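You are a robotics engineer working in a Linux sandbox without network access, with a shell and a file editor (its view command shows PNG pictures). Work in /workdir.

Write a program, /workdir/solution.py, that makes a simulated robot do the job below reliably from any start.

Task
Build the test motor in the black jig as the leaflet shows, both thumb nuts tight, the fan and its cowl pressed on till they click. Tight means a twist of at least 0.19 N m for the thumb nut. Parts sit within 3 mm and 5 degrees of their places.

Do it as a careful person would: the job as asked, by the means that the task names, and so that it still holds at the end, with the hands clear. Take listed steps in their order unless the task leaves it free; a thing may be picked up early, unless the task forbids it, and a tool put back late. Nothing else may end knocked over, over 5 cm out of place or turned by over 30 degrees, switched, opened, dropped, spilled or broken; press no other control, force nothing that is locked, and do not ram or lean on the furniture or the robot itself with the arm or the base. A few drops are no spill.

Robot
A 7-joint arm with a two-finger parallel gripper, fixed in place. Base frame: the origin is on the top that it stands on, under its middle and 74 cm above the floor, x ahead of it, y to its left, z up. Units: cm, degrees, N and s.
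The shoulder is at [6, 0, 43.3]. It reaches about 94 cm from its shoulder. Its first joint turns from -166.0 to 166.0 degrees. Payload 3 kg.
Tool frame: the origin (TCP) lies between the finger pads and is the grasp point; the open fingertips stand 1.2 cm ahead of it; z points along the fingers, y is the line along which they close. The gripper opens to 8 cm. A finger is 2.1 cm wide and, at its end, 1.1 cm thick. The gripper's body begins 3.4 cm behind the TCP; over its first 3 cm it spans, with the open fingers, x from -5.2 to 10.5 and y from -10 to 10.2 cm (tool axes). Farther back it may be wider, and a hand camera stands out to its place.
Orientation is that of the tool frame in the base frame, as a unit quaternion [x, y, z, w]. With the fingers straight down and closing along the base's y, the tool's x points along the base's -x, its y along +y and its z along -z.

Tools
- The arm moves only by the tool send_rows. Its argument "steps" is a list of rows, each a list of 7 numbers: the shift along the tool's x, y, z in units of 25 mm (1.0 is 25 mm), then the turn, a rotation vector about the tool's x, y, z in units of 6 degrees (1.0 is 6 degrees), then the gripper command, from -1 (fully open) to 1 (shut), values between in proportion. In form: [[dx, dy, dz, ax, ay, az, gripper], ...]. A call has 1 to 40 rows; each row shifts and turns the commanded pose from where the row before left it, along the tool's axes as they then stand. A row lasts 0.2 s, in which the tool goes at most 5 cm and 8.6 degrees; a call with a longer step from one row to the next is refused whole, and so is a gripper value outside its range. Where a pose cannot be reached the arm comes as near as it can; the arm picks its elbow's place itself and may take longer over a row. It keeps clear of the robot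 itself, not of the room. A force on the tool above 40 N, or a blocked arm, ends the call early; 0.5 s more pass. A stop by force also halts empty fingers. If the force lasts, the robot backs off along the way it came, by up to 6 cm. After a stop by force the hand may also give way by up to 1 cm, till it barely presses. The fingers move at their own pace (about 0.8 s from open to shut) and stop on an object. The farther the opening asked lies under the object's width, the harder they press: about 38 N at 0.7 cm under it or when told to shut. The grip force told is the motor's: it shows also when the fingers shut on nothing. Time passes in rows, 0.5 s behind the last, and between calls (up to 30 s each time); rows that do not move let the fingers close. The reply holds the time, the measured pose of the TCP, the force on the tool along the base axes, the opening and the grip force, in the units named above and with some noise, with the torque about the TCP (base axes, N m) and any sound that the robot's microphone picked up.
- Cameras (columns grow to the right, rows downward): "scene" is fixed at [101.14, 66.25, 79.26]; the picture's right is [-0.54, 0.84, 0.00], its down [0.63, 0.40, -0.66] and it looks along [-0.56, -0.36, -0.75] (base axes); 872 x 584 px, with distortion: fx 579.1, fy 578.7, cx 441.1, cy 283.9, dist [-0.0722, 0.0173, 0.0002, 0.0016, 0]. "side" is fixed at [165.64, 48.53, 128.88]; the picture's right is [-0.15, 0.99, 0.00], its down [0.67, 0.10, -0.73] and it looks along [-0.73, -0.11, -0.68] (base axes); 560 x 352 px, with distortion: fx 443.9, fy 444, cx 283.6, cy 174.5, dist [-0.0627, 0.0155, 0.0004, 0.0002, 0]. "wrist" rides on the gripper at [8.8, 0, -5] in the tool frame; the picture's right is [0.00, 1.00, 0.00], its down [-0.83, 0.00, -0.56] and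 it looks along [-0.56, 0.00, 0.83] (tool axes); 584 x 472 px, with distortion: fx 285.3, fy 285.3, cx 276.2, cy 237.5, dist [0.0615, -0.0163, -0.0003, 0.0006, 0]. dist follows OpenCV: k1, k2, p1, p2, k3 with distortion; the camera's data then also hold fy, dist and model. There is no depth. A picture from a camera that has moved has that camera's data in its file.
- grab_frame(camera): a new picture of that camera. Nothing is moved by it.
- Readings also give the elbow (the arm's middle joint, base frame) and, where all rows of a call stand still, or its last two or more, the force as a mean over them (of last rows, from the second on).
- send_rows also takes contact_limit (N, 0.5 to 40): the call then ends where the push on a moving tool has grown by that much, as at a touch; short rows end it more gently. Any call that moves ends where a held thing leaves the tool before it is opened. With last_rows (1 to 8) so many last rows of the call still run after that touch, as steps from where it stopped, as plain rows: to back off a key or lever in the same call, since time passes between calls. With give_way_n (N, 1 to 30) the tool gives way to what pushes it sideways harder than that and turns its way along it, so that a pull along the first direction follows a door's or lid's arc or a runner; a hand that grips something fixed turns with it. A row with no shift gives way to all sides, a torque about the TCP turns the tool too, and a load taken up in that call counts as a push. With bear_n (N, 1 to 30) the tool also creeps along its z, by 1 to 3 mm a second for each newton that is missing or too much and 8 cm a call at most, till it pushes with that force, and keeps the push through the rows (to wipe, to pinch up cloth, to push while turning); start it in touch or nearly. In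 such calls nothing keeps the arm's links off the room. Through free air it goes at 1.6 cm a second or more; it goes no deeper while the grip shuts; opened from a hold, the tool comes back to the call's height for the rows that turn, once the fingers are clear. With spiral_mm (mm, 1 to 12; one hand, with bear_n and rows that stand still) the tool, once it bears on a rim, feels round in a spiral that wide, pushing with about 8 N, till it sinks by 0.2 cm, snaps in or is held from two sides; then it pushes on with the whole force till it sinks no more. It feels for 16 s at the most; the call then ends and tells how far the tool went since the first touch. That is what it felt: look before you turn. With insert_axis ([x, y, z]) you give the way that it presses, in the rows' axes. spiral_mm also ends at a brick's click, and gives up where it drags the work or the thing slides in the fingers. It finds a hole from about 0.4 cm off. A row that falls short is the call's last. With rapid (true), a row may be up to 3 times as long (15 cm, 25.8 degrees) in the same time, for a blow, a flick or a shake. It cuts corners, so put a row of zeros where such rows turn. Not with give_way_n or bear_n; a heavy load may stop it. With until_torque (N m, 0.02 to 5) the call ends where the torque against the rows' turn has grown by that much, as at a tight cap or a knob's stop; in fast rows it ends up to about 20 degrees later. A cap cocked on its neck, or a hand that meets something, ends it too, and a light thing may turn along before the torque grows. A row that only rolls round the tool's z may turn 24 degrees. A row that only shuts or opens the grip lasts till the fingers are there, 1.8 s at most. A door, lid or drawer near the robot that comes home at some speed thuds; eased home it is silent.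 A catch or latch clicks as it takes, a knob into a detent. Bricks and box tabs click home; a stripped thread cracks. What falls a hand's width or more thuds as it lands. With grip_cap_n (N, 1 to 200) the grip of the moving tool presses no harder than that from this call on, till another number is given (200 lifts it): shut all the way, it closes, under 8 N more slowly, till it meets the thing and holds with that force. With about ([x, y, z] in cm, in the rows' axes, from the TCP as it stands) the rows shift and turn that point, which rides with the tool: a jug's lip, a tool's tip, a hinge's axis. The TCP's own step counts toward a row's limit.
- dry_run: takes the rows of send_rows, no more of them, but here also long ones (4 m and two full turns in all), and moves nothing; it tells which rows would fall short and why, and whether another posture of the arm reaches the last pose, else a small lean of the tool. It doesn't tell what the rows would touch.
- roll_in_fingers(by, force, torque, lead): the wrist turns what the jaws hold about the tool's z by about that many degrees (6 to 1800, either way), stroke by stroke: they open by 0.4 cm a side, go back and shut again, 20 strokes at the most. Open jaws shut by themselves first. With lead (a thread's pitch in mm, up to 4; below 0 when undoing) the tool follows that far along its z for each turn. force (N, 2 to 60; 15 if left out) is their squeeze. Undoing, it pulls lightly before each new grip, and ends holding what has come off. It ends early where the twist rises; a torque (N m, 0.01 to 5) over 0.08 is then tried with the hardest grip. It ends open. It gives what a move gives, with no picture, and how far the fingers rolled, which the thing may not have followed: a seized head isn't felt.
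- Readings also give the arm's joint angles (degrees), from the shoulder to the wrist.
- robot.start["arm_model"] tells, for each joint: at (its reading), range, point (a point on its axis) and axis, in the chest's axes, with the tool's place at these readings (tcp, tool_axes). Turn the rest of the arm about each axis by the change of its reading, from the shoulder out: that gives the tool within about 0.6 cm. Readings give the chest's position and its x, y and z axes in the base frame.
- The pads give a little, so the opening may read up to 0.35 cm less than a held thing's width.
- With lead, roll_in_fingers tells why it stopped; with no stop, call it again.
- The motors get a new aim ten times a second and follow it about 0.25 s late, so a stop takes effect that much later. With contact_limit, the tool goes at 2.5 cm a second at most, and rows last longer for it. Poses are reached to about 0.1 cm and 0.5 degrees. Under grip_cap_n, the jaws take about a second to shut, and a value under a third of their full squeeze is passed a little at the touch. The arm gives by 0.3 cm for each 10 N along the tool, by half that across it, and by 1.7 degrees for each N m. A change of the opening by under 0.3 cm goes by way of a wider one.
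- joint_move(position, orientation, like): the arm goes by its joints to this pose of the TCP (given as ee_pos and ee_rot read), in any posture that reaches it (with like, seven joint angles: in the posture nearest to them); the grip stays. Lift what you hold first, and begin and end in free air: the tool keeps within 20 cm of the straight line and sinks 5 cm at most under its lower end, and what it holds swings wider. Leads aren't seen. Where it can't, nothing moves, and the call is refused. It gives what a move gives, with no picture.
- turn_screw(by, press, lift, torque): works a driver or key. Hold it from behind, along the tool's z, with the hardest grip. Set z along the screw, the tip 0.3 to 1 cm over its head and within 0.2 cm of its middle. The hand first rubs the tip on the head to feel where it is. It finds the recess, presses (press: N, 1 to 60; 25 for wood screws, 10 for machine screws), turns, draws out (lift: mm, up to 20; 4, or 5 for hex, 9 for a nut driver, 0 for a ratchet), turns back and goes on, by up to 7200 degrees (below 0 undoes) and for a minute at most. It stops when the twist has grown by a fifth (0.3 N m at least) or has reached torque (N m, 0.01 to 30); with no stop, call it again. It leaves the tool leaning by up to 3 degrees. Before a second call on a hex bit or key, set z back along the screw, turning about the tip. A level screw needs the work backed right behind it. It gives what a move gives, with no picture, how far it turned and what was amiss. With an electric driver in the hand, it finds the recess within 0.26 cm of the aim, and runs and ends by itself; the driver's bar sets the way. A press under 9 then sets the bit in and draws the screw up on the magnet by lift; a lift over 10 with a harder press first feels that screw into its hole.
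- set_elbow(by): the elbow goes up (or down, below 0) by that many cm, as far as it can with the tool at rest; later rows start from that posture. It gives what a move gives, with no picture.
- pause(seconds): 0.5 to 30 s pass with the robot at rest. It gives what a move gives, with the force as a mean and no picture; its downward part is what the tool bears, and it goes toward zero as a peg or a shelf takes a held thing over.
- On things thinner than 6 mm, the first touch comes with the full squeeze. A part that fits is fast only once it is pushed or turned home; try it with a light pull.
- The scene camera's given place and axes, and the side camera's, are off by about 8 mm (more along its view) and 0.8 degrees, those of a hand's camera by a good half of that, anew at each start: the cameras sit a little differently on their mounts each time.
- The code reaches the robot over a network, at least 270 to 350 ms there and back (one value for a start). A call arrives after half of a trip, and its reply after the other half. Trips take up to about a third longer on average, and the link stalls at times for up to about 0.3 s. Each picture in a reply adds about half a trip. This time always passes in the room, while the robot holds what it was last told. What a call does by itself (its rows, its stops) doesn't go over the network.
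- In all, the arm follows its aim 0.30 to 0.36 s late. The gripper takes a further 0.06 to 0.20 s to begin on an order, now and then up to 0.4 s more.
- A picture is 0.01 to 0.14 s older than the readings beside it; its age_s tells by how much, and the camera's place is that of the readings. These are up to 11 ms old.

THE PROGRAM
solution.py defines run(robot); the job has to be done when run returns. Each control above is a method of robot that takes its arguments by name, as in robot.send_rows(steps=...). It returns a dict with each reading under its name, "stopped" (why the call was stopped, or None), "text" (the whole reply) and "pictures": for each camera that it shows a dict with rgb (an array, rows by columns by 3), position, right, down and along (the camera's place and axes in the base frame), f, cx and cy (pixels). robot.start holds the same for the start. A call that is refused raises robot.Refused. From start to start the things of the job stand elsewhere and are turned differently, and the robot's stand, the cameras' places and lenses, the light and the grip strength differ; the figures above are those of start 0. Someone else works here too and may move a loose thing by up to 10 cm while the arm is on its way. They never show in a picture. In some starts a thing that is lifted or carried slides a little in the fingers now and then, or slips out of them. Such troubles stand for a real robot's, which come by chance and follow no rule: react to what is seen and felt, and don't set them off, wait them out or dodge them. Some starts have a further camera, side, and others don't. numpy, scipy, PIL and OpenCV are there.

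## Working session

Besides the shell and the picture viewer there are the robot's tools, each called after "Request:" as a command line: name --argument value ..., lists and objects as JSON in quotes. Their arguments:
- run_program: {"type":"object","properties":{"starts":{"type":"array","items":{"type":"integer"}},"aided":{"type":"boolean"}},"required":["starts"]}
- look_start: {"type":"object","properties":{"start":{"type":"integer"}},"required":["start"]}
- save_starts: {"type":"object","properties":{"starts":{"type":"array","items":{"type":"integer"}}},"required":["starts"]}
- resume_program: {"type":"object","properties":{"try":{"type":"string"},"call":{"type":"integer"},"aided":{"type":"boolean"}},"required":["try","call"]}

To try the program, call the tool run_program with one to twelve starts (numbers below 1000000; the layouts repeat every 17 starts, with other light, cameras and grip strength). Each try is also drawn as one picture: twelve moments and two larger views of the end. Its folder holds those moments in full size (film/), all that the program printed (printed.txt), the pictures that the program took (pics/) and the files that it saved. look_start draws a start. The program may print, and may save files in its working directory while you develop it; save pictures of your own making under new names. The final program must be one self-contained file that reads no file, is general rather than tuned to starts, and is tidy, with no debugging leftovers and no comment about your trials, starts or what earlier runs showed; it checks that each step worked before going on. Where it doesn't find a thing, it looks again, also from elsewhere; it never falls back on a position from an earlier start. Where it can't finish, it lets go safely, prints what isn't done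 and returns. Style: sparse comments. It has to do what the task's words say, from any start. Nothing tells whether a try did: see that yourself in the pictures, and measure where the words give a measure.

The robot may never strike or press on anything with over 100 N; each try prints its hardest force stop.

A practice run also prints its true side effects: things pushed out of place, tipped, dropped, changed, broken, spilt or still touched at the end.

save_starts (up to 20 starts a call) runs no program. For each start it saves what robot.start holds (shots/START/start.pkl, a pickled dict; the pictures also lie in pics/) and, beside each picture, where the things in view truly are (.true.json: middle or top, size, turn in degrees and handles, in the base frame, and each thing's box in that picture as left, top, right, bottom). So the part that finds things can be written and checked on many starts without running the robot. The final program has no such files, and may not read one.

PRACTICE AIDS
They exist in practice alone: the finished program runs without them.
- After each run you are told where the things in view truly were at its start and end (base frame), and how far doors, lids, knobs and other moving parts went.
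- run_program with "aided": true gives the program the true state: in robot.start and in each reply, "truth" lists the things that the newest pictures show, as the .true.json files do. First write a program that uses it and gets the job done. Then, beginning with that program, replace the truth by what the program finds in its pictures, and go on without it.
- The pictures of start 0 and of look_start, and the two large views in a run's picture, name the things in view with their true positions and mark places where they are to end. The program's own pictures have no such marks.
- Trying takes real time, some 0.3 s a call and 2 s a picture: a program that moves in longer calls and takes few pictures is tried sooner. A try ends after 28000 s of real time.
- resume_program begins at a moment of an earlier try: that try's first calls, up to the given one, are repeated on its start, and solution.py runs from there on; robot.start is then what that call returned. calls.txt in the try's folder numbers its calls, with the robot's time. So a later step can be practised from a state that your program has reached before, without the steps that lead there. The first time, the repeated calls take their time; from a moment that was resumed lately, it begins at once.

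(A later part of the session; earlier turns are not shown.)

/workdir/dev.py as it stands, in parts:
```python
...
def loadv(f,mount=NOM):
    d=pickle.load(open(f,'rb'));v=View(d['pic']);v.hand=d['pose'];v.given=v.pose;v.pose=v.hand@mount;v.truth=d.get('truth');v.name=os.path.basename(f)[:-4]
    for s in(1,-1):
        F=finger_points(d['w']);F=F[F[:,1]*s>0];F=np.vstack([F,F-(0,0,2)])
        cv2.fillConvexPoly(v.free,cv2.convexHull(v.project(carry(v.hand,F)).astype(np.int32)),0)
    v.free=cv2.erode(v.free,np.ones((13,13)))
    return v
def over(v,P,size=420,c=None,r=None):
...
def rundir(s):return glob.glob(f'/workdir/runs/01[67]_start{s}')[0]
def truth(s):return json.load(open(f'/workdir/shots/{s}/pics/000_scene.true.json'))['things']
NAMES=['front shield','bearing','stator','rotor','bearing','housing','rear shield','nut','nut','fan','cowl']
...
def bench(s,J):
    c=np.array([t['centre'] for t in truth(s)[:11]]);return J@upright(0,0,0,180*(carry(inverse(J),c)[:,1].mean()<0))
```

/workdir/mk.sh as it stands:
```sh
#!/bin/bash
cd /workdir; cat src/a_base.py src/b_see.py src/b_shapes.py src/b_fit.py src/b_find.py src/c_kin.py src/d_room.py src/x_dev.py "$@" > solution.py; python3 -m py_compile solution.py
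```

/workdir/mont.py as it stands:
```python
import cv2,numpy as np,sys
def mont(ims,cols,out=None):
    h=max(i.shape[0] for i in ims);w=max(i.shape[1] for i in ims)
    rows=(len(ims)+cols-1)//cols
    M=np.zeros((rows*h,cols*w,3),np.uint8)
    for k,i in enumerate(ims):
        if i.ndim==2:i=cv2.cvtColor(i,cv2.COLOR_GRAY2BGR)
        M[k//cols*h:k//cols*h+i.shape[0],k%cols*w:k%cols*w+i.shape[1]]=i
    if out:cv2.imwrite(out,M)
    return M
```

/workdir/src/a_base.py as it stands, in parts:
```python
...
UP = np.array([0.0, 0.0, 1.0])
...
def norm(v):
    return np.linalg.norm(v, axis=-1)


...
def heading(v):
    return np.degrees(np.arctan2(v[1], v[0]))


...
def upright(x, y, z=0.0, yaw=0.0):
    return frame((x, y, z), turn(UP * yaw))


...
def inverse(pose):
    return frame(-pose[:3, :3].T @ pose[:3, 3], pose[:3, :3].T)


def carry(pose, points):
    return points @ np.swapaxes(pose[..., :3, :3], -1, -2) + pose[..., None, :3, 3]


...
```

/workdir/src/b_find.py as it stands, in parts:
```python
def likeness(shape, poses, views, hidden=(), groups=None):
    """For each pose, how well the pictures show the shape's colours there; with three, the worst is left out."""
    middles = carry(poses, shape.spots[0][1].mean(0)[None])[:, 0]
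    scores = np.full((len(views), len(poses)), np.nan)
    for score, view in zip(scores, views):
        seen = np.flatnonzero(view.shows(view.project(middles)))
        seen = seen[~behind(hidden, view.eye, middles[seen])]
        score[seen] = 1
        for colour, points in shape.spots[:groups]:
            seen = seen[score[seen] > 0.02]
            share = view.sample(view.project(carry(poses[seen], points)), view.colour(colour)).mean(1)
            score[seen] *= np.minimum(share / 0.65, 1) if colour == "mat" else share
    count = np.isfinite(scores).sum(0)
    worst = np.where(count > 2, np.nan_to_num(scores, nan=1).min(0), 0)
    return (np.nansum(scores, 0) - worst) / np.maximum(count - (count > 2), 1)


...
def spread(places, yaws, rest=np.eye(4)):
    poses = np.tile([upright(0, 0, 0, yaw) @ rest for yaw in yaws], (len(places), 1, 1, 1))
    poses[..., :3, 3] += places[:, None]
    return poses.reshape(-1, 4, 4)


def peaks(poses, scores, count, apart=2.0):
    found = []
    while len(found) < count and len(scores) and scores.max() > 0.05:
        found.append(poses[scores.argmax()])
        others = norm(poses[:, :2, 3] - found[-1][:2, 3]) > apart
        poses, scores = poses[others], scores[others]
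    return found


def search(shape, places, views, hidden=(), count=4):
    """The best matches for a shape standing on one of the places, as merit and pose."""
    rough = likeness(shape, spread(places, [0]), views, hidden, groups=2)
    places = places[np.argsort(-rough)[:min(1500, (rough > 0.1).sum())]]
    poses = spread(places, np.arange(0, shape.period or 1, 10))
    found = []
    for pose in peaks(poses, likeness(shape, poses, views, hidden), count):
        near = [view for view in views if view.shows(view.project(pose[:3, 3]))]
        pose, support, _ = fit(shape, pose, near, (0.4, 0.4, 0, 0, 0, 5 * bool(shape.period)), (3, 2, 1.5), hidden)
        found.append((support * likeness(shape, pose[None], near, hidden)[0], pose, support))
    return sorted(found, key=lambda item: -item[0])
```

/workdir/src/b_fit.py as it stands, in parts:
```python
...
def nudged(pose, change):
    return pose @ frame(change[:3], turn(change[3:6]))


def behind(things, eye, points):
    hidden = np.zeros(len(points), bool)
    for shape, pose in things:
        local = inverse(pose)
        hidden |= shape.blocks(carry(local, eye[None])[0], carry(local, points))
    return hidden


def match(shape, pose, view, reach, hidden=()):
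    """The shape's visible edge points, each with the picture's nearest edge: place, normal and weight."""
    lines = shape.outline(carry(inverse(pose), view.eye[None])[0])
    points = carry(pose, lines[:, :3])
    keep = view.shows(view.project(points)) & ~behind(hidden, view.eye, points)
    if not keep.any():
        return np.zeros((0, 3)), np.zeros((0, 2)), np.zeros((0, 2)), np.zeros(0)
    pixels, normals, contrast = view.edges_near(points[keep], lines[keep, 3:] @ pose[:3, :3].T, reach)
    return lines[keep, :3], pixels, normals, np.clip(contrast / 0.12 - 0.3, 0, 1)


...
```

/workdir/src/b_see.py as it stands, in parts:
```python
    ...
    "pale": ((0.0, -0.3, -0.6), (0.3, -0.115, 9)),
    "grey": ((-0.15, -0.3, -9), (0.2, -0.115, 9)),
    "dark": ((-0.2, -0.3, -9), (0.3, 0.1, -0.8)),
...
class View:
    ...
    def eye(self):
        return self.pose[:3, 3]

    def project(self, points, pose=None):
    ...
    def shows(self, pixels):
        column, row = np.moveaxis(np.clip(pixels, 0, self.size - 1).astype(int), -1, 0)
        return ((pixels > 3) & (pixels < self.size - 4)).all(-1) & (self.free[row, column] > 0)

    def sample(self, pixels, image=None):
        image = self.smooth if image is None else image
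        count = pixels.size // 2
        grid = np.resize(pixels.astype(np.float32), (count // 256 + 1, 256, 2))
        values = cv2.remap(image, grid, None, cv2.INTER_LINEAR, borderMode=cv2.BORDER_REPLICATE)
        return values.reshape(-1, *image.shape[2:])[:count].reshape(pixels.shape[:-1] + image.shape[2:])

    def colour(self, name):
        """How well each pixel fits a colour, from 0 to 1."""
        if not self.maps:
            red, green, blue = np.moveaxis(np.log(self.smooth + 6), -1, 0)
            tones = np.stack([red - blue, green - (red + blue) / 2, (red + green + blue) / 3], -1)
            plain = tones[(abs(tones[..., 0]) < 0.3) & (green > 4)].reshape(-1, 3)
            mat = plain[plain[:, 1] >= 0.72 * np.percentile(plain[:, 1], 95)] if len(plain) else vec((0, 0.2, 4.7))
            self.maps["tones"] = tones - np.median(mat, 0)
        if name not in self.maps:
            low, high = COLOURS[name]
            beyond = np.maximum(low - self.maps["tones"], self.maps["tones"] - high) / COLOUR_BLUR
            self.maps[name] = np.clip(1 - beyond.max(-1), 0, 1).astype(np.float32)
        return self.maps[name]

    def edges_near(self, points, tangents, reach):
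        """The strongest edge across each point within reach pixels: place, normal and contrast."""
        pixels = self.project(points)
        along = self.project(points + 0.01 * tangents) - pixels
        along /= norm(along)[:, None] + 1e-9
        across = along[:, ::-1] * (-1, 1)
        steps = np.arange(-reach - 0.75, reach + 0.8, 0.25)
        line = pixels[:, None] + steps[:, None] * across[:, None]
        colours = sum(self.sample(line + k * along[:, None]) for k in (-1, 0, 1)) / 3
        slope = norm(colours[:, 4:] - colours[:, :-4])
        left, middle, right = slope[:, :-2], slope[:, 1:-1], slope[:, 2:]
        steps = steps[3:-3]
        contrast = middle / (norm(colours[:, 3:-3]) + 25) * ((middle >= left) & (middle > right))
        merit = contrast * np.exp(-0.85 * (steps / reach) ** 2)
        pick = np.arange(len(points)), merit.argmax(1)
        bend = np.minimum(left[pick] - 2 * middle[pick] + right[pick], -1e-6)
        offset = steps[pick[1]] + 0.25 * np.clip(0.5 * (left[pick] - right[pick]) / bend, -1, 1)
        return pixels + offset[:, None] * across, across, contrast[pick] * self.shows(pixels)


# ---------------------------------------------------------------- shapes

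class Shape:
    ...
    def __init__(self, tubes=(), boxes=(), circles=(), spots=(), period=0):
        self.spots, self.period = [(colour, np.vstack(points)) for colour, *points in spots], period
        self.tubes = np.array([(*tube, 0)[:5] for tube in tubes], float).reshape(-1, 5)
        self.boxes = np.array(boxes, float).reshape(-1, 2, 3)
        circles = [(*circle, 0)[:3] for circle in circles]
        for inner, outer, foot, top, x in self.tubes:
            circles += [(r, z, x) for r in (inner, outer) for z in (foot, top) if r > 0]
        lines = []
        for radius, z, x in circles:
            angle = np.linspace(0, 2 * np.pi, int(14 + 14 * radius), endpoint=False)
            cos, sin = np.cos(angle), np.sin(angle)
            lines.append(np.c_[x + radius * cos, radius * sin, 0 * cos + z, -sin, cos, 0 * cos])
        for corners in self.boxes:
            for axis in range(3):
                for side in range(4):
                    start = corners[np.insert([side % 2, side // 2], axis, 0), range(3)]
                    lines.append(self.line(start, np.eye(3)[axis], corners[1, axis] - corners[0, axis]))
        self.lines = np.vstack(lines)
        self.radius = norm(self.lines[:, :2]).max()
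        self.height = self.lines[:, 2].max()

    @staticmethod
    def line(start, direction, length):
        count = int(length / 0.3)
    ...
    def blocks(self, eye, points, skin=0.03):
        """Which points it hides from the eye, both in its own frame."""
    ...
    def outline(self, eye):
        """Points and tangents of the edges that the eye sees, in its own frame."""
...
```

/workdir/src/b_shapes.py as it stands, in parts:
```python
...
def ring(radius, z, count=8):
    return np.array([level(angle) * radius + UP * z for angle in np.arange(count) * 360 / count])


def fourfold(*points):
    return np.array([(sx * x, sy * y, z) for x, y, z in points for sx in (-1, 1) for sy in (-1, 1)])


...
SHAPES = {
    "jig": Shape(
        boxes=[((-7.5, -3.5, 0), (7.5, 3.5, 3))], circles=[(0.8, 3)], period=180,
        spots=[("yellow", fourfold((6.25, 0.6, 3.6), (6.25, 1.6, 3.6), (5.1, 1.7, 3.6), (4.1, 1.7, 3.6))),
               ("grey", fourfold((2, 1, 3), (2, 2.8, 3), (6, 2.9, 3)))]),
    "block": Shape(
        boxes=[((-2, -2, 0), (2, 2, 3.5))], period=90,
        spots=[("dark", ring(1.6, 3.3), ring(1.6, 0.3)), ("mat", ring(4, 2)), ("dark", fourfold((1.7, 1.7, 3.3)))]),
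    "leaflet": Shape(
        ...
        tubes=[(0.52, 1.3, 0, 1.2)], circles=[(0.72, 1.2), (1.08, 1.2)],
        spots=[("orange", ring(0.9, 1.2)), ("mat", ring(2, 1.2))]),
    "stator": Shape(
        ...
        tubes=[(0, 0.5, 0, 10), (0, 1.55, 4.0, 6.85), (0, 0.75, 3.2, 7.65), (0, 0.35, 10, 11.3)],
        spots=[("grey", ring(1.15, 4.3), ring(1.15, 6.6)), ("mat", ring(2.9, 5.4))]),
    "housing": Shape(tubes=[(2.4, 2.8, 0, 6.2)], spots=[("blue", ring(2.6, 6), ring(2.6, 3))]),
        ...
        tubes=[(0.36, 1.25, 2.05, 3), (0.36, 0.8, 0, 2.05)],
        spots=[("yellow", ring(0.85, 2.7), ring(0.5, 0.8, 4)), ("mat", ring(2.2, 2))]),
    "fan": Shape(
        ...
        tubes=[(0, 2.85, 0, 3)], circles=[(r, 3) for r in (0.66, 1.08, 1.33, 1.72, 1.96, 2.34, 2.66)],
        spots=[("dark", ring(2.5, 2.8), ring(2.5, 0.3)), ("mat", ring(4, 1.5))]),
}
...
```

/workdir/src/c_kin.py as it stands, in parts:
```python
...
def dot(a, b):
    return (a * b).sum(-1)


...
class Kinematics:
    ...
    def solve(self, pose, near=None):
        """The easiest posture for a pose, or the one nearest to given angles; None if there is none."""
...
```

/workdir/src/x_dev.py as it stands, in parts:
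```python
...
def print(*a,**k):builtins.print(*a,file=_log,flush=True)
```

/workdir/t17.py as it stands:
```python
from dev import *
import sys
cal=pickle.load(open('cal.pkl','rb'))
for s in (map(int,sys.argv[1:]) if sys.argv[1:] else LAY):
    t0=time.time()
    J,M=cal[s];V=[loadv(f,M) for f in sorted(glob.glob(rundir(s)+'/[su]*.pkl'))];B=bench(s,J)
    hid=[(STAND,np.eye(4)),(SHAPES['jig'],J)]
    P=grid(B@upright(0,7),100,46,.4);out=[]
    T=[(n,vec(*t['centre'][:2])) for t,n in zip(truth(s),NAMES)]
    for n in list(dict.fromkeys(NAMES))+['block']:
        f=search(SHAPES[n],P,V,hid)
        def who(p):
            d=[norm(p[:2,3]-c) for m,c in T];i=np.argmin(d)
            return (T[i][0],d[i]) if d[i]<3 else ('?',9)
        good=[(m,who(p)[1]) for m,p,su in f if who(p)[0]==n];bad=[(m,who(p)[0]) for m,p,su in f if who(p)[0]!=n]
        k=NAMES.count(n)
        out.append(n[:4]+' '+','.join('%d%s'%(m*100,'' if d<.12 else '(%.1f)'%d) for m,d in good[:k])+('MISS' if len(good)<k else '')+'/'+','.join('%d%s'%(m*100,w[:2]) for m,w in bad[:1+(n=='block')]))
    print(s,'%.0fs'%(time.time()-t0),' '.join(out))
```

View /workdir/v/a.png

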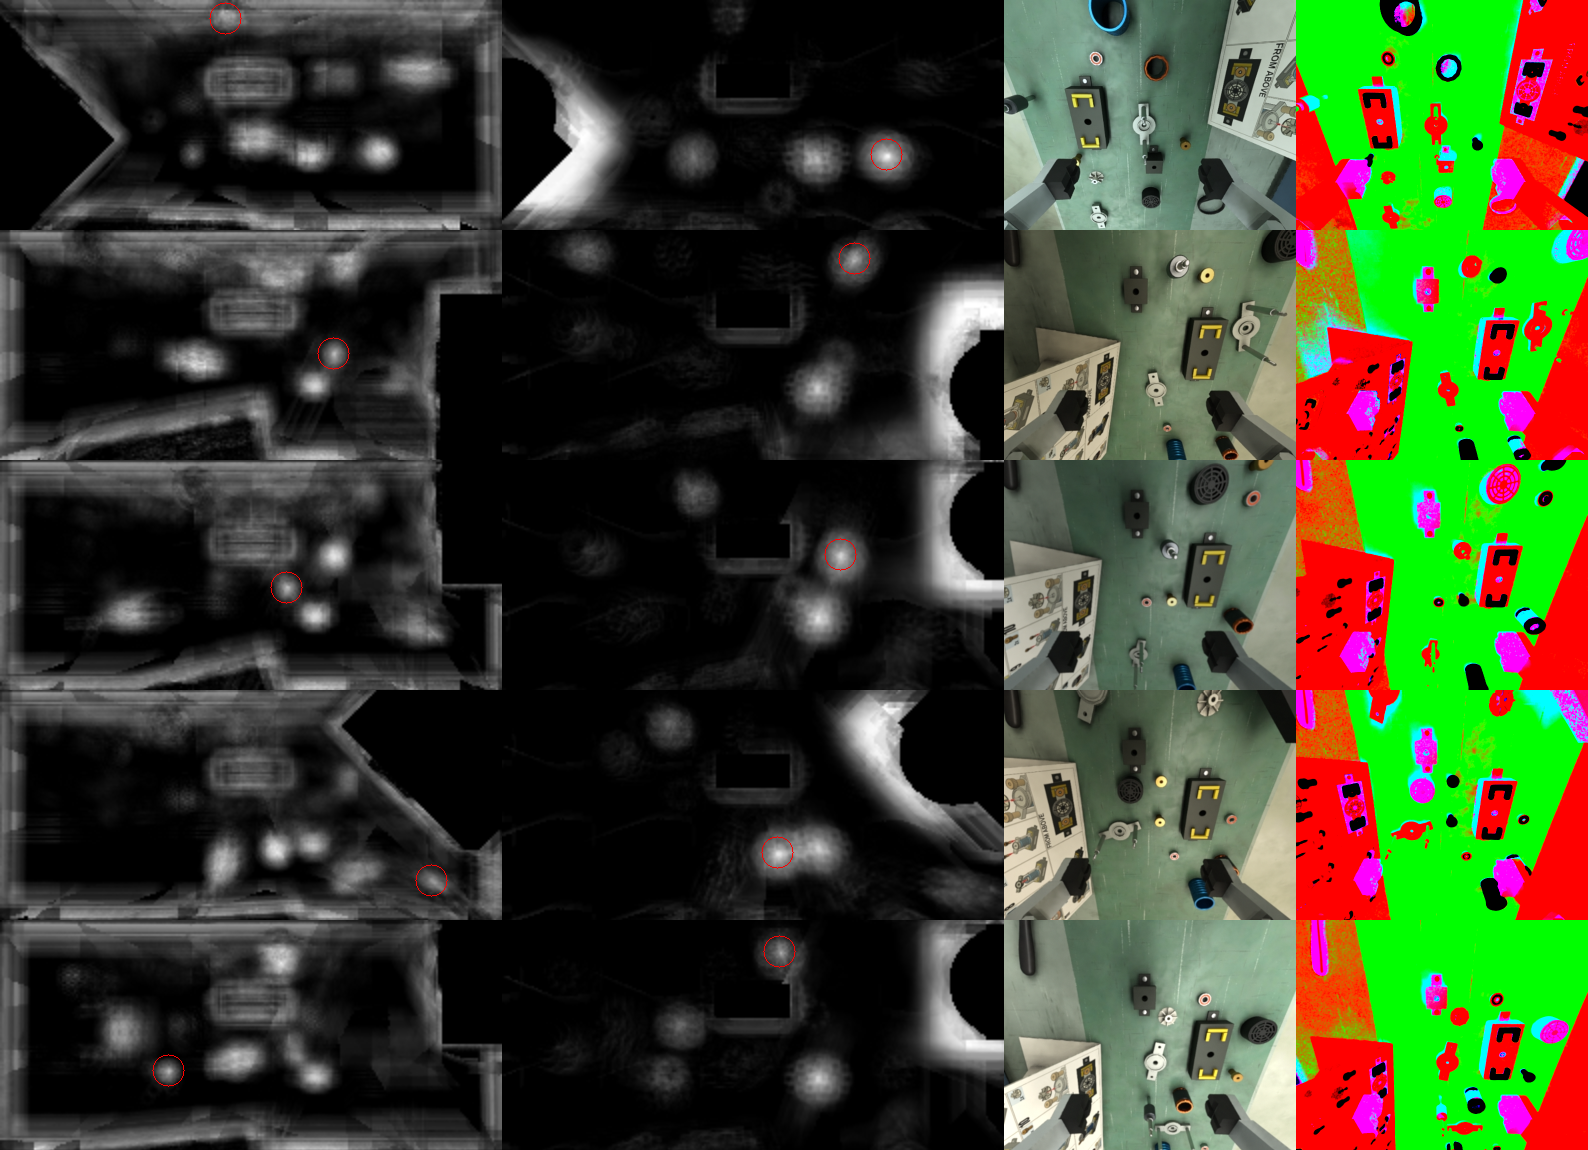

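```bash
cd /workdir && python3 - <<'E'
s=open('src/b_shapes.py').read()
s=s.replace('("dark", ring(1.6, 3.3), ring(1.6, 0.3)), ("mat", ring(4, 2)), ("dark", fourfold((1.7, 1.7, 3.3)))','("black", ring(1.6, 3.3), ring(1.6, 0.3)), ("mat", ring(4, 2)), ("black", fourfold((1.7, 1.7, 3.3)))')
s=s.replace('("dark", ring(2.5, 2.8), ring(2.5, 0.3))','("black", ring(2.5, 2.8), ring(2.5, 0.3))')
open('src/b_shapes.py','w').write(s)
s=open('src/b_see.py').read()
s=s.replace('''    "blue":''','''    "black": ((-0.1, -0.3, -9), (0.2, -0.11, -0.45)),
    "blue":''')
open('src/b_see.py','w').write(s)
s=open('src/b_find.py').read()
s=s.replace("apart=2.0","apart=3.0").replace("count=4","count=6")
open('src/b_find.py','w').write(s)
s=open('t17.py').read()
s=s.replace("list(dict.fromkeys(NAMES))+['block']","['housing','stator','bearing','nut','rear shield','front shield','fan','cowl','block','rotor']")
s=s.replace("        k=NAMES.count(n)\n","""        k=NAMES.count(n)
        for m,p,su in f[:k or 1]:
            hid.append((SHAPES[n],p));P=P[norm(P-p[:3,3])>min(SHAPES[n].radius,3)+.8];found.setdefault(s,[]).append((n,p))
""").replace("for s in (map","found={}\nfor s in (map")+"pickle.dump(found,open('found.pkl','wb'))\n"
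open('t17.py','w').write(s)
E
python3 t17.py; cat > t19.py <<'E'
from dev import *
import sys
cal=pickle.load(open('cal.pkl','rb'));found=pickle.load(open('found.pkl','rb'));ims=[]
for s in list(found)[:12]:
    J,M=cal[s];V=[loadv(f,M) for f in sorted(glob.glob(rundir(s)+'/*.pkl'))]
    p=dict(found[s])[sys.argv[1]];S=SHAPES[sys.argv[1]]
    V=[v for v in V if v.shows(v.project(carry(p,S.lines[:,:3]))).all()];V.sort(key=lambda v:norm(v.eye-p[:3,3]))
    for v in V[:2]:ims.append(over(v,carry(p,S.outline(carry(inverse(p),v.eye[None])[0])[:,:3]),300))
    print(s,carry(inverse(bench(s,J)),p[None,:3,3]).round(1),round(heading(p[:3,0])-heading(J[:3,0])))
mont(ims,6,'v/a.png')
E
python3 t19.py block
```

```text
0 25s hous 68/3? stat 20/0? bear 62,58/0? nut 56,51/3? rear 61/21fr fron 48/7? fan 66/31co cowl 62/8? bloc /19?,2? roto MISS/7?
1 22s hous 61(0.1)/6? stat 20/1? bear 51,50/0? nut 56,42/7? rear 57/25fr fron 50/5? fan 58/20co cowl 25(0.4)/5? bloc /21?,2? roto 32/9?
2 20s hous 68/4? stat 18/0? bear 47,41/0? nut 43,32/3? rear 29(0.2)/17fr fron 42/4? fan 49/16co cowl 33/7? bloc /20?,3? roto 25/4?
3 25s hous 65/2? stat 12/0? bear 42,35/0st nut 59(0.2),33/6? rear 44/16fr fron 37/4? fan 62(0.1)/21co cowl 49/6? bloc /33?,2? roto MISS/8?
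4 25s hous 67/4? stat 11/1? bear 52,44/1st nut 35,23(0.3)/2? rear 35/20fr fron 28/3? fan 55/17co cowl 24(0.2)/6? bloc /12?,1? roto MISS/5?
5 24s hous 59/5? stat 21(0.2)/0? bear 49,45/2st nut 41(0.2),30/3? rear 44(0.1)/22fr fron 48/6? fan 34/19co cowl 45(0.2)/7? bloc /14?,6? roto MISS/15?
6 19s hous 67/2? stat 19/0? bear 56,55/0? nut 65(0.1),65/12? rear 61/22fr fron 49/2? fan 72/26co cowl 52/6? bloc /24?,2? roto MISS/13?
7 26s hous 68/3? stat 30/2? bear 64,63/0? nut 49,43/3? rear 46/20fr fron 27(0.4)/6? fan 53/26co cowl 54/7? bloc /25?,3? roto 48/5?
8 23s hous 68/5? stat 28/2? bear 60,56(0.1)/1? nut 55,28/0? rear 45/16fr fron 47/7? fan 71/22co cowl 35/6? bloc /26?,2? roto 15(0.5)/8?
9 26s hous 62(0.1)/6? stat 18/1? bear 46,43(0.2)/1? nut 55,16(0.4)/3? rear 41/27fr fron 45/5? fan 45/25co cowl 37(0.1)/6? bloc /26?,5? roto 41/10?
10 19s hous 55/2? stat 9(0.2)/0? bear 55,53/0? nut 70,64/17? rear 63/23fr fron 46/12? fan 66/25co cowl 33(0.4)/7? bloc /15?,4? roto MISS/20?
11 20s hous 73/3? stat 26(0.2)/2? bear 59,55/3? nut 46,33(0.2)/3? rear 44/20fr fron 45/8? fan 49/14co cowl 43/5? bloc /23?,2? roto 39/4?
12 23s hous 67/4? stat 12(0.2)/0? bear 60,52/0? nut 53(0.1),25(0.2)/3? rear 52/20fr fron 53/5? fan 57/18co cowl 43/7? bloc /22?,4? roto 44/18?
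13 25s hous 77/6? stat 14(0.5)/2? bear 65,61/0? nut 47,36(0.1)/16? rear 49/20fr fron 48/8? fan 51/21co cowl 37(0.2)/2? bloc /21?,2? roto 40(0.1)/21?
14 24s hous 57/7? stat 21/2? bear 53,48/3? nut 42,41/1? rear 51/16fr fron 42/4? fan 58/16co cowl 42/5? bloc /21?,1? roto 25(0.3)/5?
16 23s hous 61/3? stat 24/ bear 45,38/1? nut 53,19(0.3)/2? rear 39/24fr fron 24(0.2)/3? fan 49/18co cowl 34/4? bloc /17?,3? roto 26/5?
0 [[13.1 15.5  0. ]] 10
1 [[13.2 15.3  0. ]] 0
2 [[12.8 15.4  0. ]] 0
3 [[12.8 15.3  0. ]] -1
4 [[13.1 15.5  0. ]] 7
5 [[13.1 15.5  0. ]] 8
6 [[12.8 15.7  0. ]] 1
7 [[13.2 15.7  0. ]] 0
8 [[13.2 15.3  0. ]] 0
9 [[13.2 15.3  0. ]] 0
10 [[12.8 15.6  0. ]] -84
11 [[12.9 15.7  0. ]] -90
```

View /workdir/v/a.png

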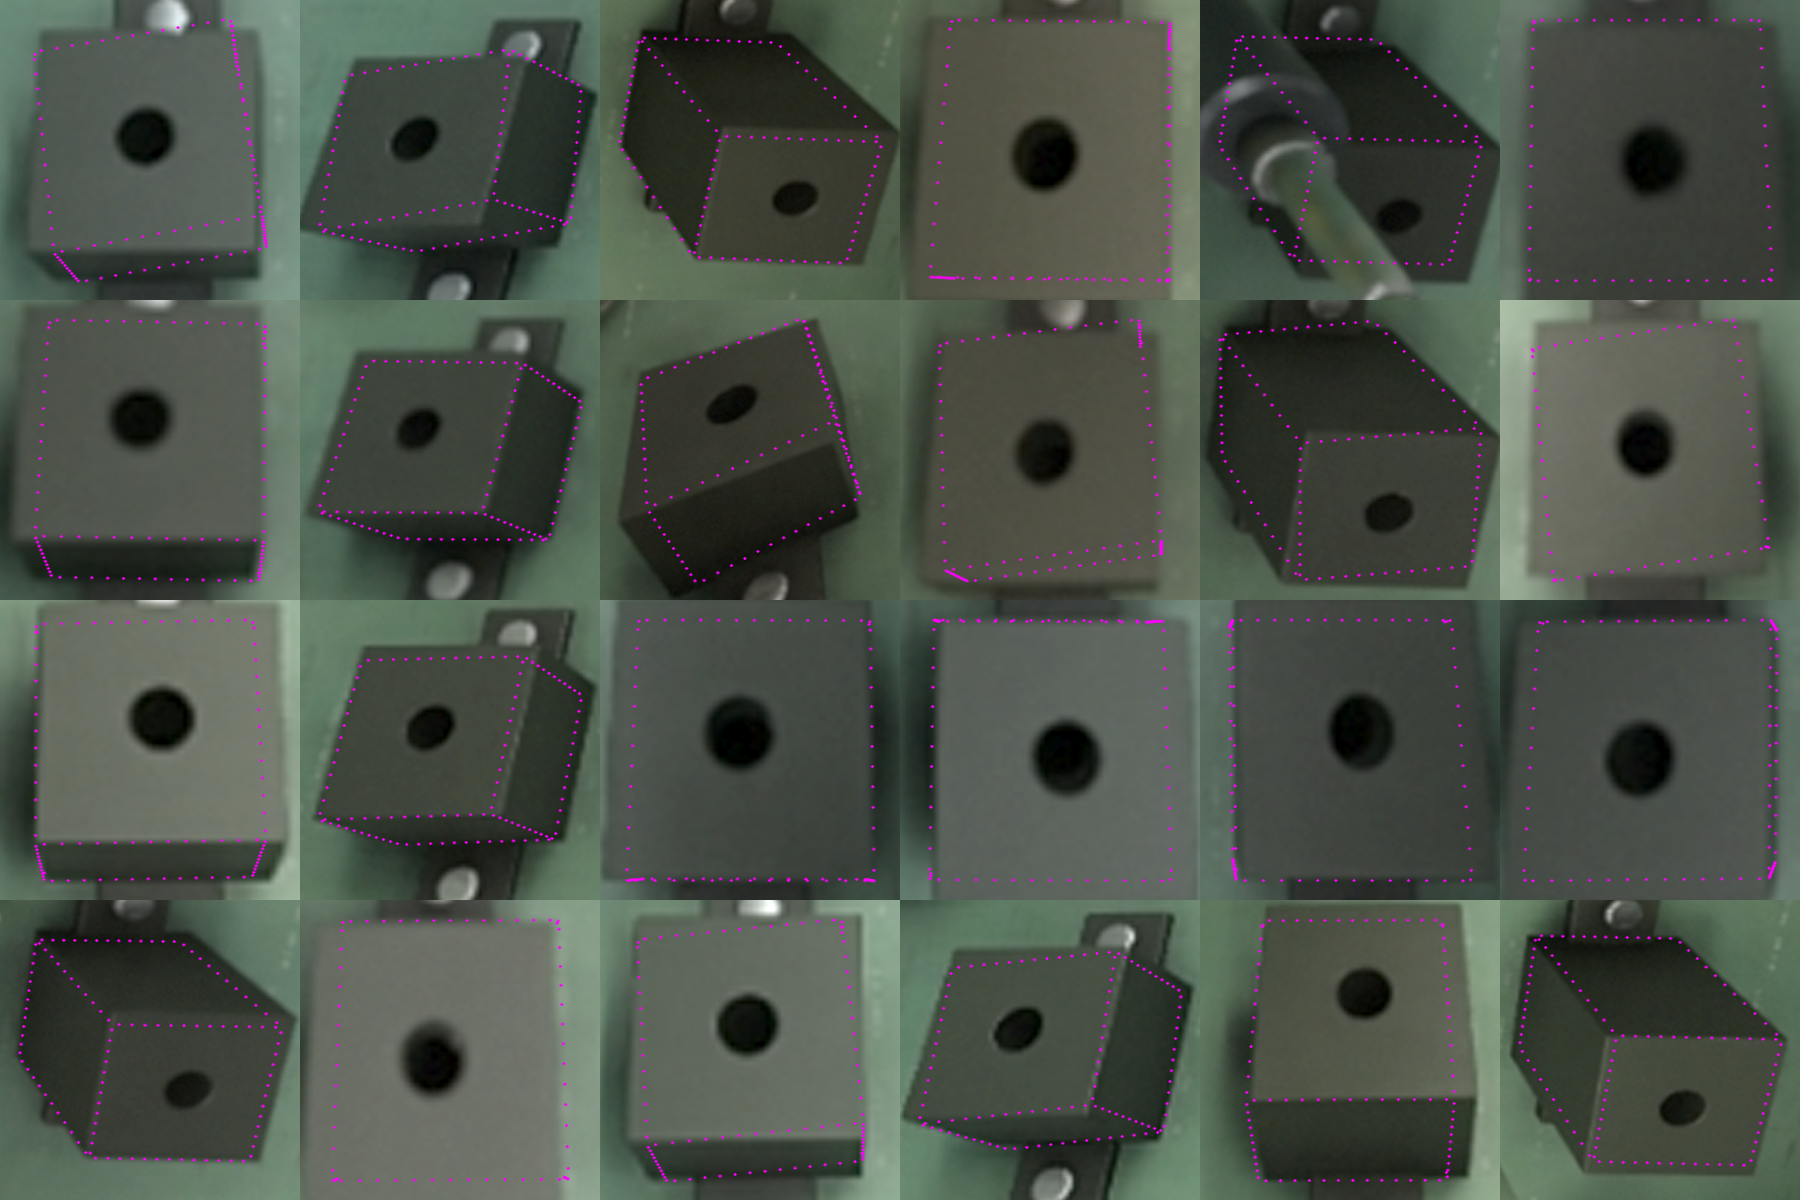

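```bash
cd /workdir && python3 - <<'E'
s=open('src/b_shapes.py').read()
s=s.replace('boxes=[((-2, -2, 0), (2, 2, 3.5))], period=90,','boxes=[((-2.2, -2.2, 0), (2.2, 2.2, 3.5))], circles=[(0.55, 3.5)], period=90,')
s=s.replace('("black", ring(1.6, 3.3), ring(1.6, 0.3)), ("mat", ring(4, 2)), ("black", fourfold((1.7, 1.7, 3.3)))','("black", ring(1.9, 3.3), ring(1.9, 0.3)), ("bench", ring(4, 2)), ("black", fourfold((1.9, 1.9, 3.3)))')
s=s.replace('("mat", ring(4, 1.5))','("bench", ring(3.9, 1.5))')
s=s.replace('''[("grey", ring(1.15, 4.3), ring(1.15, 6.6)), ("mat", ring(2.9, 5.4))]''','''[("black", ring(1.2, 4.2), ring(1.2, 5.2)), ("bench", ring(2.8, 5.4)), ("grey", ring(1.15, 6.7))]''')
s=s.replace('("mat", ring(2, 1.2))','("bench", ring(2, 1.2))').replace('("mat", ring(2.2, 2))','("bench", ring(2.2, 2))')
open('src/b_shapes.py','w').write(s)
s=open('src/b_see.py').read()
s=s.replace('''    "blue":''','''    "light": ((-0.2, -0.3, -0.3), (0.3, 0.2, 9)),
    "blue":''')
s=s.replace('''        if name not in self.maps:
''','''            self.maps["bench"] = np.maximum(self.colour("mat"), self.colour("light"))
        if name not in self.maps:
''')
s=s.replace('''        self.height = self.lines[:, 2].max()
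''','''        self.height = self.lines[:, 2].max()
        self.middle = (self.lines[:, :3].min(0) + self.lines[:, :3].max(0)) / 2
        self.reach = norm(self.lines[:, :3] - self.middle).max()
''')
open('src/b_see.py','w').write(s)
s=open('src/b_fit.py').read()
s=s.replace('''    for shape, pose in things:
        local = inverse(pose)
        hidden |= shape.blocks(carry(local, eye[None])[0], carry(local, points))
''','''    rays = (points - eye) / norm(points - eye)[:, None]
    for shape, pose in things:
        middle = carry(pose, shape.middle[None])[0] - eye
        near = middle @ middle - (rays @ middle) ** 2 < shape.reach ** 2
        if near.any():
            local = inverse(pose)
            hidden[near] |= shape.blocks(carry(local, eye[None])[0], carry(local, points[near]))
''')
open('src/b_fit.py','w').write(s)
s=open('src/b_find.py').read()
s=s.replace('''if colour == "mat" else share''','''if colour in ("mat", "bench") else share''')
s=s.replace('''        seen = np.flatnonzero(view.shows(view.project(middles)))
        seen = seen[~behind(hidden, view.eye, middles[seen])]
''','''        seen = np.flatnonzero(view.shows(view.project(middles)))
        seen = seen[~behind(hidden, view.eye, middles[seen])]
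''')
s=s.replace('''    rough = likeness(shape, spread(places, [0]), views, hidden, groups=2)
''','''    rough = likeness(shape, spread(places, [0]), views, hidden[:2], groups=2)
''')
open('src/b_find.py','w').write(s)
E
python3 t17.py
```

```text
0 17s hous 68/3? stat 20/0? bear 62,58/2? nut 55,53/14? rear 61/21fr fron 48/7? fan 66/31co cowl 62/8? bloc /58?,5? roto MISS/20?
1 14s hous 61(0.1)/6? stat 20/1? bear 51,50/2? nut 56,42/23? rear 57/25fr fron 50/5? fan 58/20co cowl 25(0.4)/9? bloc /5?,2? roto MISS/17?
2 13s hous 68/4? stat 18/0? bear 47,41/0? nut 43,32/16? rear 29(0.2)/17fr fron 42/4? fan 49/16co cowl 33/12? bloc /35?,3? roto MISS/15?
3 13s hous 65/2? stat 12/0? bear 43,42/4? nut 59(0.2),33/17? rear 44/16fr fron 37/4? fan 62(0.1)/21co cowl 49/3? bloc /44?,6? roto MISS/14?
4 13s hous 67/4? stat 11/1? bear 52,44/1st nut 38,23(0.3)/3? rear 35/20fr fron 28/3? fan 55/17co cowl 24(0.2)/6? bloc /34?,9? roto 14(1.0)/12?
5 13s hous 59/5? stat 21(0.2)/0? bear 49,45/2st nut 41(0.2),31/10? rear 44(0.1)/22fr fron 48/6? fan 34/19co cowl 45(0.2)/5? bloc /8?,7? roto MISS/11?
6 12s hous 67/2? stat 19/0? bear 60,55/0? nut 65(0.1),65/21? rear 61/22fr fron 49/2? fan 72/26co cowl 53/6? bloc /48?,14? roto MISS/22?
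7 14s hous 68/3? stat 30/2? bear 64,63/1? nut 50,43/7? rear 46/20fr fron 27(0.4)/6? fan 53/26co cowl 54/7? bloc /51?,7? roto MISS/13?
8 13s hous 68/5? stat 28/2? bear 60,56(0.1)/2? nut 55,28/18? rear 45/16fr fron 47/7? fan 71/22co cowl 36/6? bloc /44?,15? roto MISS/16?
9 15s hous 62(0.1)/6? stat 18/1? bear 46,43(0.2)/1? nut 55,16(0.4)/19? rear 46/27fr fron 45/5? fan 45/25co cowl 37(0.1)/6? bloc /42?,4? roto MISS/12?
10 10s hous 55/2? stat 9(0.2)/0? bear 55,53/8? nut 70,64/19? rear 63/23fr fron 46/12? fan 66/25co cowl 33(0.4)/20? bloc /46?,11? roto MISS/18?
11 11s hous 73/3? stat 26(0.2)/2? bear 59,55/3? nut 46,33(0.2)/7? rear 44/20fr fron 45/8? fan 49/14co cowl 43/5? bloc /5?,5? roto MISS/8?
12 13s hous 67/4? stat 12(0.2)/0? bear 60,52/1? nut 53(0.1),25(0.2)/9? rear 52/20fr fron 53/5? fan 57/18co cowl 43/3? bloc /2?,2? roto MISS/21?
13 13s hous 77/6? stat 14(0.5)/2? bear 65,61/2? nut 47,36(0.1)/24? rear 49/20fr fron 48/8? fan 51/21co cowl 37/7? bloc /10?,7? roto MISS/17?
14 13s hous 57/7? stat 21/2? bear 53,48/3? nut 42,41/3? rear 51/16fr fron 42/4? fan 58/16co cowl 42/5? bloc /38?,3? roto MISS/4?
16 13s hous 61/3? stat 24/ bear 45,38/1? nut 49,19(0.3)/2? rear 39/24fr fron 24(0.2)/3? fan 49/18co cowl 34/4? bloc /5?,4? roto MISS/4?
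```

```bash
cd /workdir && python3 - <<'E'
s=open('src/b_shapes.py').read()
s=s.replace('("black", ring(1.9, 3.3), ring(1.9, 0.3)), ("bench", ring(4, 2)), ("black", fourfold((1.9, 1.9, 3.3)))','("plain", ring(1.9, 3.3), ring(1.9, 0.3)), ("mat", ring(4, 2)), ("plain", fourfold((1.9, 1.9, 3.3)))')
s=s.replace('("black", ring(2.5, 2.8), ring(2.5, 0.3)), ("bench", ring(3.9, 1.5))','("plain", ring(2.5, 2.8), ring(2.5, 0.3)), ("mat", ring(3.7, 1.5))')
s=s.replace('''[("black", ring(1.2, 4.2), ring(1.2, 5.2)), ("bench", ring(2.8, 5.4)), ("grey", ring(1.15, 6.7))]''','''[("plain", ring(1.3, 4.2), ring(1.3, 6.7)), ("mat", ring(2.4, 5.4))]''')
s=s.replace('"bench"','"mat"').replace('"plain"','"grey"')
open('src/b_shapes.py','w').write(s)
s=open('src/b_see.py').read()
s=s.replace('''    "light": ((-0.2, -0.3, -0.3), (0.3, 0.2, 9)),
''','').replace('''    "black": ((-0.1, -0.3, -9), (0.2, -0.11, -0.45)),
''','').replace('''            self.maps["bench"] = np.maximum(self.colour("mat"), self.colour("light"))
''','').replace('"grey": ((-0.15, -0.3, -9), (0.2, -0.115, 9))','"grey": ((-0.15, -0.3, -9), (0.2, -0.1, 9))')
open('src/b_see.py','w').write(s)
s=open('src/b_find.py').read()
a=s.index("            share = view.sample");b=s.index("    count = np.isfinite")
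s=s[:a]+'''            shares = view.sample(view.project(carry(poses[seen], points)), view.colour(colour))
            if colour == "mat":
                shares = 0.1 + 1.3 * np.minimum(shares, np.roll(shares, len(points) // 2, 1))
            score[seen] *= np.minimum(shares.mean(1), 1)
'''+s[b:]
open('src/b_find.py','w').write(s)
E
python3 t17.py
```

```text
0 13s hous 68/3? stat 20/0? bear 62,58/0? nut 51,45(0.1)/0? rear 54/21fr fron 48/2? fan 67/10? cowl 63/9? bloc /66?,3? roto MISS/6?
1 12s hous 61(0.1)/6? stat 20/1? bear 51,48/ nut 53,42/5? rear 57/23fr fron 45/2? fan 55/6? cowl 23(0.4)/6? bloc /45?,4? roto 31/8?
2 13s hous 68/4? stat 18/0? bear 47,39/ nut 40,32/2? rear 27(0.2)/17fr fron 41/2fa fan 49/6? cowl 21(0.3)/7? bloc /44?,3? roto 25/0?
3 12s hous 65/2? stat 12/0? bear 42,15/0st nut 59(0.2),33/3? rear 43/15fr fron 33/3? fan 63(0.1)/9? cowl 31(0.3)/7? bloc /51?,1? roto MISS/5?
4 14s hous 67/4? stat 11/1? bear 52,44/1st nut 38,23(0.3)/0? rear 33/20fr fron 41/2? fan 55/7? cowl 25(0.4)/6? bloc /38?,2? roto 23(0.1)/1?
5 13s hous 59/5? stat 21(0.2)/0? bear 49,44/0? nut 41(0.2),28/0? rear 27(0.3)/19fr fron 48/2? fan 37/7? cowl 40(0.2)/6? bloc /56?,3? roto 32/4?
6 11s hous 67/2? stat 19/0? bear 55,51/0? nut 65,65(0.2)/8? rear 61/20fr fron 42/2? fan 72/11? cowl 37(0.1)/7? bloc /57?,4? roto MISS/5?
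7 15s hous 68/3? stat 30/2? bear 64,55/0? nut 45,39/0? rear 42/12fr fron 24/2? fan 26(0.2)/9? cowl 30(0.3)/8? bloc /60?,2? roto 43/2?
8 15s hous 68/5? stat 28/2? bear 60,56(0.1)/ nut 57,25/3? rear 36/16fr fron 47/2? fan 71/12co cowl 29(0.2)/7? bloc /54?,4? roto 14(0.5)/4fa
9 15s hous 62(0.1)/6? stat 18/1? bear 46,43(0.2)/0st nut 52,50(0.1)/1? rear 41/27fr fron 39/6co fan 48/4? cowl 26(0.6)/7? bloc /48?,2? roto 40/1?
10 12s hous 55/2? stat 9(0.2)/0? bear 53,51/0? nut 69,65/8? rear 61/12fr fron 43/2? fan 66/9? cowl 34(0.4)/7? bloc /54?,3? roto MISS/7?
11 13s hous 73/3? stat 26(0.2)/2? bear 59,55/3? nut 47,46/1? rear 43/19fr fron 43/2? fan 44/15co cowl 32/8? bloc /36?,2? roto 38/2?
12 12s hous 67/4? stat 12(0.2)/0? bear 60,48/ nut 53(0.1),25(0.2)/0? rear 52/20fr fron 53/3? fan 58/7? cowl 34/6? bloc /54?,3? roto 44/2?
13 12s hous 77/6? stat 14(0.5)/2? bear 65,61/0? nut 46,33(0.1)/10? rear 49/20fr fron 47/3? fan 51/16co cowl 33(0.2)/6? bloc /38?,3? roto 37(0.1)/4?
14 12s hous 57/7? stat 21/2? bear 53,48/2? nut 49,40/ rear 50/16fr fron 42/2? fan 58/6? cowl 43/6? bloc /49?,3? roto 23(0.3)/1?
16 12s hous 61/3? stat 24/ bear 45,38/0? nut 53,18(0.3)/0? rear 39/22fr fron 22(0.2)/2? fan 49/9? cowl 33/6? bloc /38?,6? roto 24/3?
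```

```bash
cd /workdir && python3 - <<'E'
s=open('src/b_see.py').read()
a=s.index("    def edges_near(");b=s.index("# ---------------------------------------------------------------- shapes")
s=s[:a]+'''    def crossings(self, points, tangents, reach):
        """Scans across an edge at each point: its pixel, its normal, and the change and level of colour on the way."""
        pixels = self.project(points)
        along = self.project(points + 0.01 * tangents) - pixels
        along /= norm(along)[:, None] + 1e-9
        across = along[:, ::-1] * (-1, 1)
        line = pixels[:, None] + np.arange(-reach - 0.5, reach + 0.6, 0.25)[:, None] * across[:, None]
        colours = sum(self.sample(line + k * along[:, None]) for k in (-1, 0, 1)) / 3
        return pixels, across, norm(colours[:, 4:] - colours[:, :-4]), norm(colours[:, 2:-2]) + 25


'''+s[b:]
open('src/b_see.py','w').write(s)
s=open('src/b_fit.py').read()
a=s.index("def match(")
s=s[:a]+'''def visible_edges(shape, pose, view, hidden):
    lines = shape.outline(carry(inverse(pose), view.eye[None])[0])
    points = carry(pose, lines[:, :3])
    return lines[view.shows(view.project(points)) & ~behind(hidden, view.eye, points)]


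def strength(change, brightness):
    return np.clip(change / brightness / 0.12 - 0.3, 0, 1)


def nearest_edges(change, brightness, reach):
    """For each scan, how far off its clearest edge lies in pixels, and how clear that is."""
    left, middle, right = change[:, :-2], change[:, 1:-1], change[:, 2:]
    steps = np.arange(-reach + 0.25, reach - 0.2, 0.25)
    middle_peaks = middle * ((middle >= left) & (middle > right))
    pick = np.arange(len(change)), (middle_peaks / brightness[:, 1:-1] * np.exp(-0.85 * (steps / reach) ** 2)).argmax(1)
    bend = np.minimum(left[pick] - 2 * middle[pick] + right[pick], -1e-6)
    offset = steps[pick[1]] + 0.25 * np.clip(0.5 * (left[pick] - right[pick]) / bend, -1, 1)
    return offset, strength(middle_peaks[pick], brightness[:, 1:-1][pick])


def best_trial(slope, change, brightness, reach):
    """Of many moves within the slack, the one that puts the most points on edges."""
    trials = np.random.default_rng(0).uniform(-1, 1, (min(30 ** len(slope), 3000), len(slope)))
    merit = np.tanh(change / brightness / 0.2)
    merit = np.pad(merit, ((0, 0), (1, 1)), constant_values=merit.mean())
    index = np.clip((trials @ slope + reach) * 4 + 1.5, 0, merit.shape[1] - 1).astype(int)
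    return trials[merit[np.arange(len(merit)), index].mean(1).argmax()]


def fit(shape, pose, views, slack, hidden=(), reaches=(12, 3, 2, 1.5), mount_slack=0):
    """Moves a shape, within slack along and about its axes, till its edges lie on those of the pictures.

    Gives the pose, the share of the edges that were found, and the change of the camera on its mount."""
    scale = np.r_[slack, np.zeros(6) + mount_slack]
    free, cameras = np.flatnonzero(scale), [view.pose for view in views]
    x = np.zeros(12)

    def moved(x):
        place, mount = nudged(pose, x * scale), nudged(np.eye(4), (x * scale)[6:])
        seen = [view.project(carry(place, lines[:, :3]), camera @ mount) for view, camera, lines in zip(views, cameras, edges)]
        return dot(np.vstack(seen) - pixels, normals)

    for reach in reaches:
        place = nudged(pose, x * scale)
        edges = [visible_edges(shape, place, view, hidden) for view in views]
        if sum(map(len, edges)) < 12:
            return pose, 0.0, np.eye(4)
        scans = [view.crossings(carry(place, lines[:, :3]), lines[:, 3:] @ place[:3, :3].T, reach)
                 for view, lines in zip(views, edges)]
        pixels, normals, change, brightness = map(np.vstack, zip(*scans))
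        slope = np.array([moved(x + 1e-3 * np.eye(12)[i]) / 1e-3 for i in free])
        offset, weight = nearest_edges(change, brightness, reach)
        if reach > 8:
            x[free] += best_trial(slope, change, brightness, reach)
            continue
        step = np.zeros(len(free))
        for _ in range(6):
            trust = weight / (1 + ((step @ slope - offset) / (0.25 * reach)) ** 2)
            step = np.linalg.solve(slope * trust @ slope.T + np.eye(len(free)), slope @ (trust * offset) - x[free])
        x[free] += step
        for view, camera in zip(views, cameras):
            view.pose = nudged(camera, (x * scale)[6:])
    support = np.mean(weight * (abs(moved(x) - offset) < 0.8))
    return nudged(pose, x * scale), support, nudged(np.eye(4), (x * scale)[6:])
'''
open('src/b_fit.py','w').write(s)
s=open('src/b_find.py').read()
s=s.replace("(0.4, 0.4, 0, 0, 0, 5 * bool(shape.period)), (3, 2, 1.5), hidden)","(0.8, 0.8, 0, 0, 0, 8 * bool(shape.period)), hidden, (12, 2, 1.5))")
open('src/b_find.py','w').write(s)
E
python3 t17.py;  cat > t20.py <<'E'
from dev import *
cal=pickle.load(open('cal.pkl','rb'));ims=[]
for s in (0,3,6,10):
    J,M=cal[s];V=[loadv(f,M) for f in sorted(glob.glob(rundir(s)+'/[su]*.pkl'))]
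    p=upright(*truth(s)[3]['centre'][:2]);S=SHAPES['rotor']
    V=[v for v in V if v.shows(v.project(p[:3,3]+UP*5))]
    print(s,[round(likeness(S,p[None],[v])[0],2) for v in V],fit(S,p,V,(.3,.3,0,0,0,0))[1])
    for v in V[:6]:ims.append(over(v,carry(p,np.vstack([x for _,x in S.spots])),300))
mont(ims,6,'v/a.png')
E
python3 t20.py
```

```text
0 26s hous 68/2? stat 27/0? bear 63,58/0st nut 56,54/ rear 56/20fr fron 49/1? fan 67/10? cowl 62/8? bloc /67?,2? roto MISS/6?
1 19s hous 61(0.1)/6? stat 18/2? bear 53,49/ nut 54,49/4? rear 57/23fr fron 45/2? fan 55/7? cowl 33/5? bloc /45?,3? roto 30/8?
2 16s hous 68/3? stat 16/0? bear 46,38/ nut 39,34/1? rear 28(0.1)/18fr fron 41/1fa fan 49/7? cowl 31/8? bloc /44?,5? roto 28/1?
3 26s hous 65/2? stat 10/0? bear 41,15/0st nut 58(0.2),33/3? rear 43/15fr fron 34/3? fan 62(0.1)/9? cowl 47/7? bloc /50?,2? roto MISS/5?
4 21s hous 68/3? stat 11/0? bear 53,50/0? nut 47,38/0? rear 32(0.1)/20fr fron 43/1? fan 55/8? cowl 30/6? bloc /38?,2? roto 23/1?
5 17s hous 59/4? stat 23/0? bear 51,43/0st nut 41(0.2),30/0? rear 42/22fr fron 48/1? fan 39/7? cowl 40(0.2)/4? bloc /56?,3? roto 33/4?
6 16s hous 67/1? stat 19/0? bear 59,54/0? nut 65(0.2),63/3? rear 61/20fr fron 46/2? fan 72/11? cowl 47/7? bloc /57?,3? roto MISS/5?
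7 19s hous 68/3? stat 31/2? bear 64,59/0st nut 45,41/0? rear 45/5fr fron 24/1? fan 52/7? cowl 47/8? bloc /59?,1? roto 43/2?
8 15s hous 68/4? stat 28/1? bear 59,56(0.1)/ nut 57,31(0.3)/4? rear 38/15fr fron 47/1? fan 70/13co cowl 29/8? bloc /54?,3? roto 41/2fa
9 17s hous 63(0.1)/6? stat 18/1? bear 47,42(0.2)/0st nut 51,50(0.1)/2? rear 46/28fr fron 41/2? fan 47/7? cowl 33(0.1)/4? bloc /49?,3? roto 40/2?
10 19s hous 55/2? stat 20/0? bear 56,52/0? nut 69,65/6? rear 62/25fr fron 47/1? fan 66/9? cowl 52/8? bloc /53?,3? roto MISS/7?
11 23s hous 73/4? stat 26(0.2)/1? bear 62,57/2st nut 47,47/1? rear 44/19fr fron 43/2? fan 45/13co cowl 32/6? bloc /35?,2nu roto 38/2?
12 20s hous 68/4? stat 11/0? bear 62,54/ nut 53,45/1st rear 58/19fr fron 55/2? fan 59/8? cowl 35/5? bloc /53?,2? roto 44/5?
13 21s hous 78/4? stat 26/2? bear 69,67/ nut 45,36/6? rear 48/21fr fron 49/2? fan 51/16co cowl 31/7? bloc /38?,5? roto 41/5?
14 17s hous 57/5? stat 18/1? bear 53,48/2st nut 48,42/0? rear 50/18fr fron 43/1? fan 58/5? cowl 43/6? bloc /49?,4? roto 33/0?
16 19s hous 61/1? stat 22/0? bear 45,42/0st nut 53,31/ rear 38/22fr fron 31/1? fan 49/9? cowl 33/7? bloc /39?,4? roto 25/3?
0 [np.float64(0.51), np.float64(0.07), np.float64(0.24), np.float64(0.8)] 0.6546496
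3 [np.float64(0.08), np.float64(0.08), np.float64(0.23), np.float64(0.08)] 0.61462754
6 [np.float64(0.37), np.float64(0.44), np.float64(0.63), np.float64(0.65), np.float64(0.42), np.float64(0.5)] 0.71570784
10 [np.float64(0.37), np.float64(0.68), np.float64(0.8), np.float64(0.68), np.float64(0.61), np.float64(0.29)] 0.6853115
```

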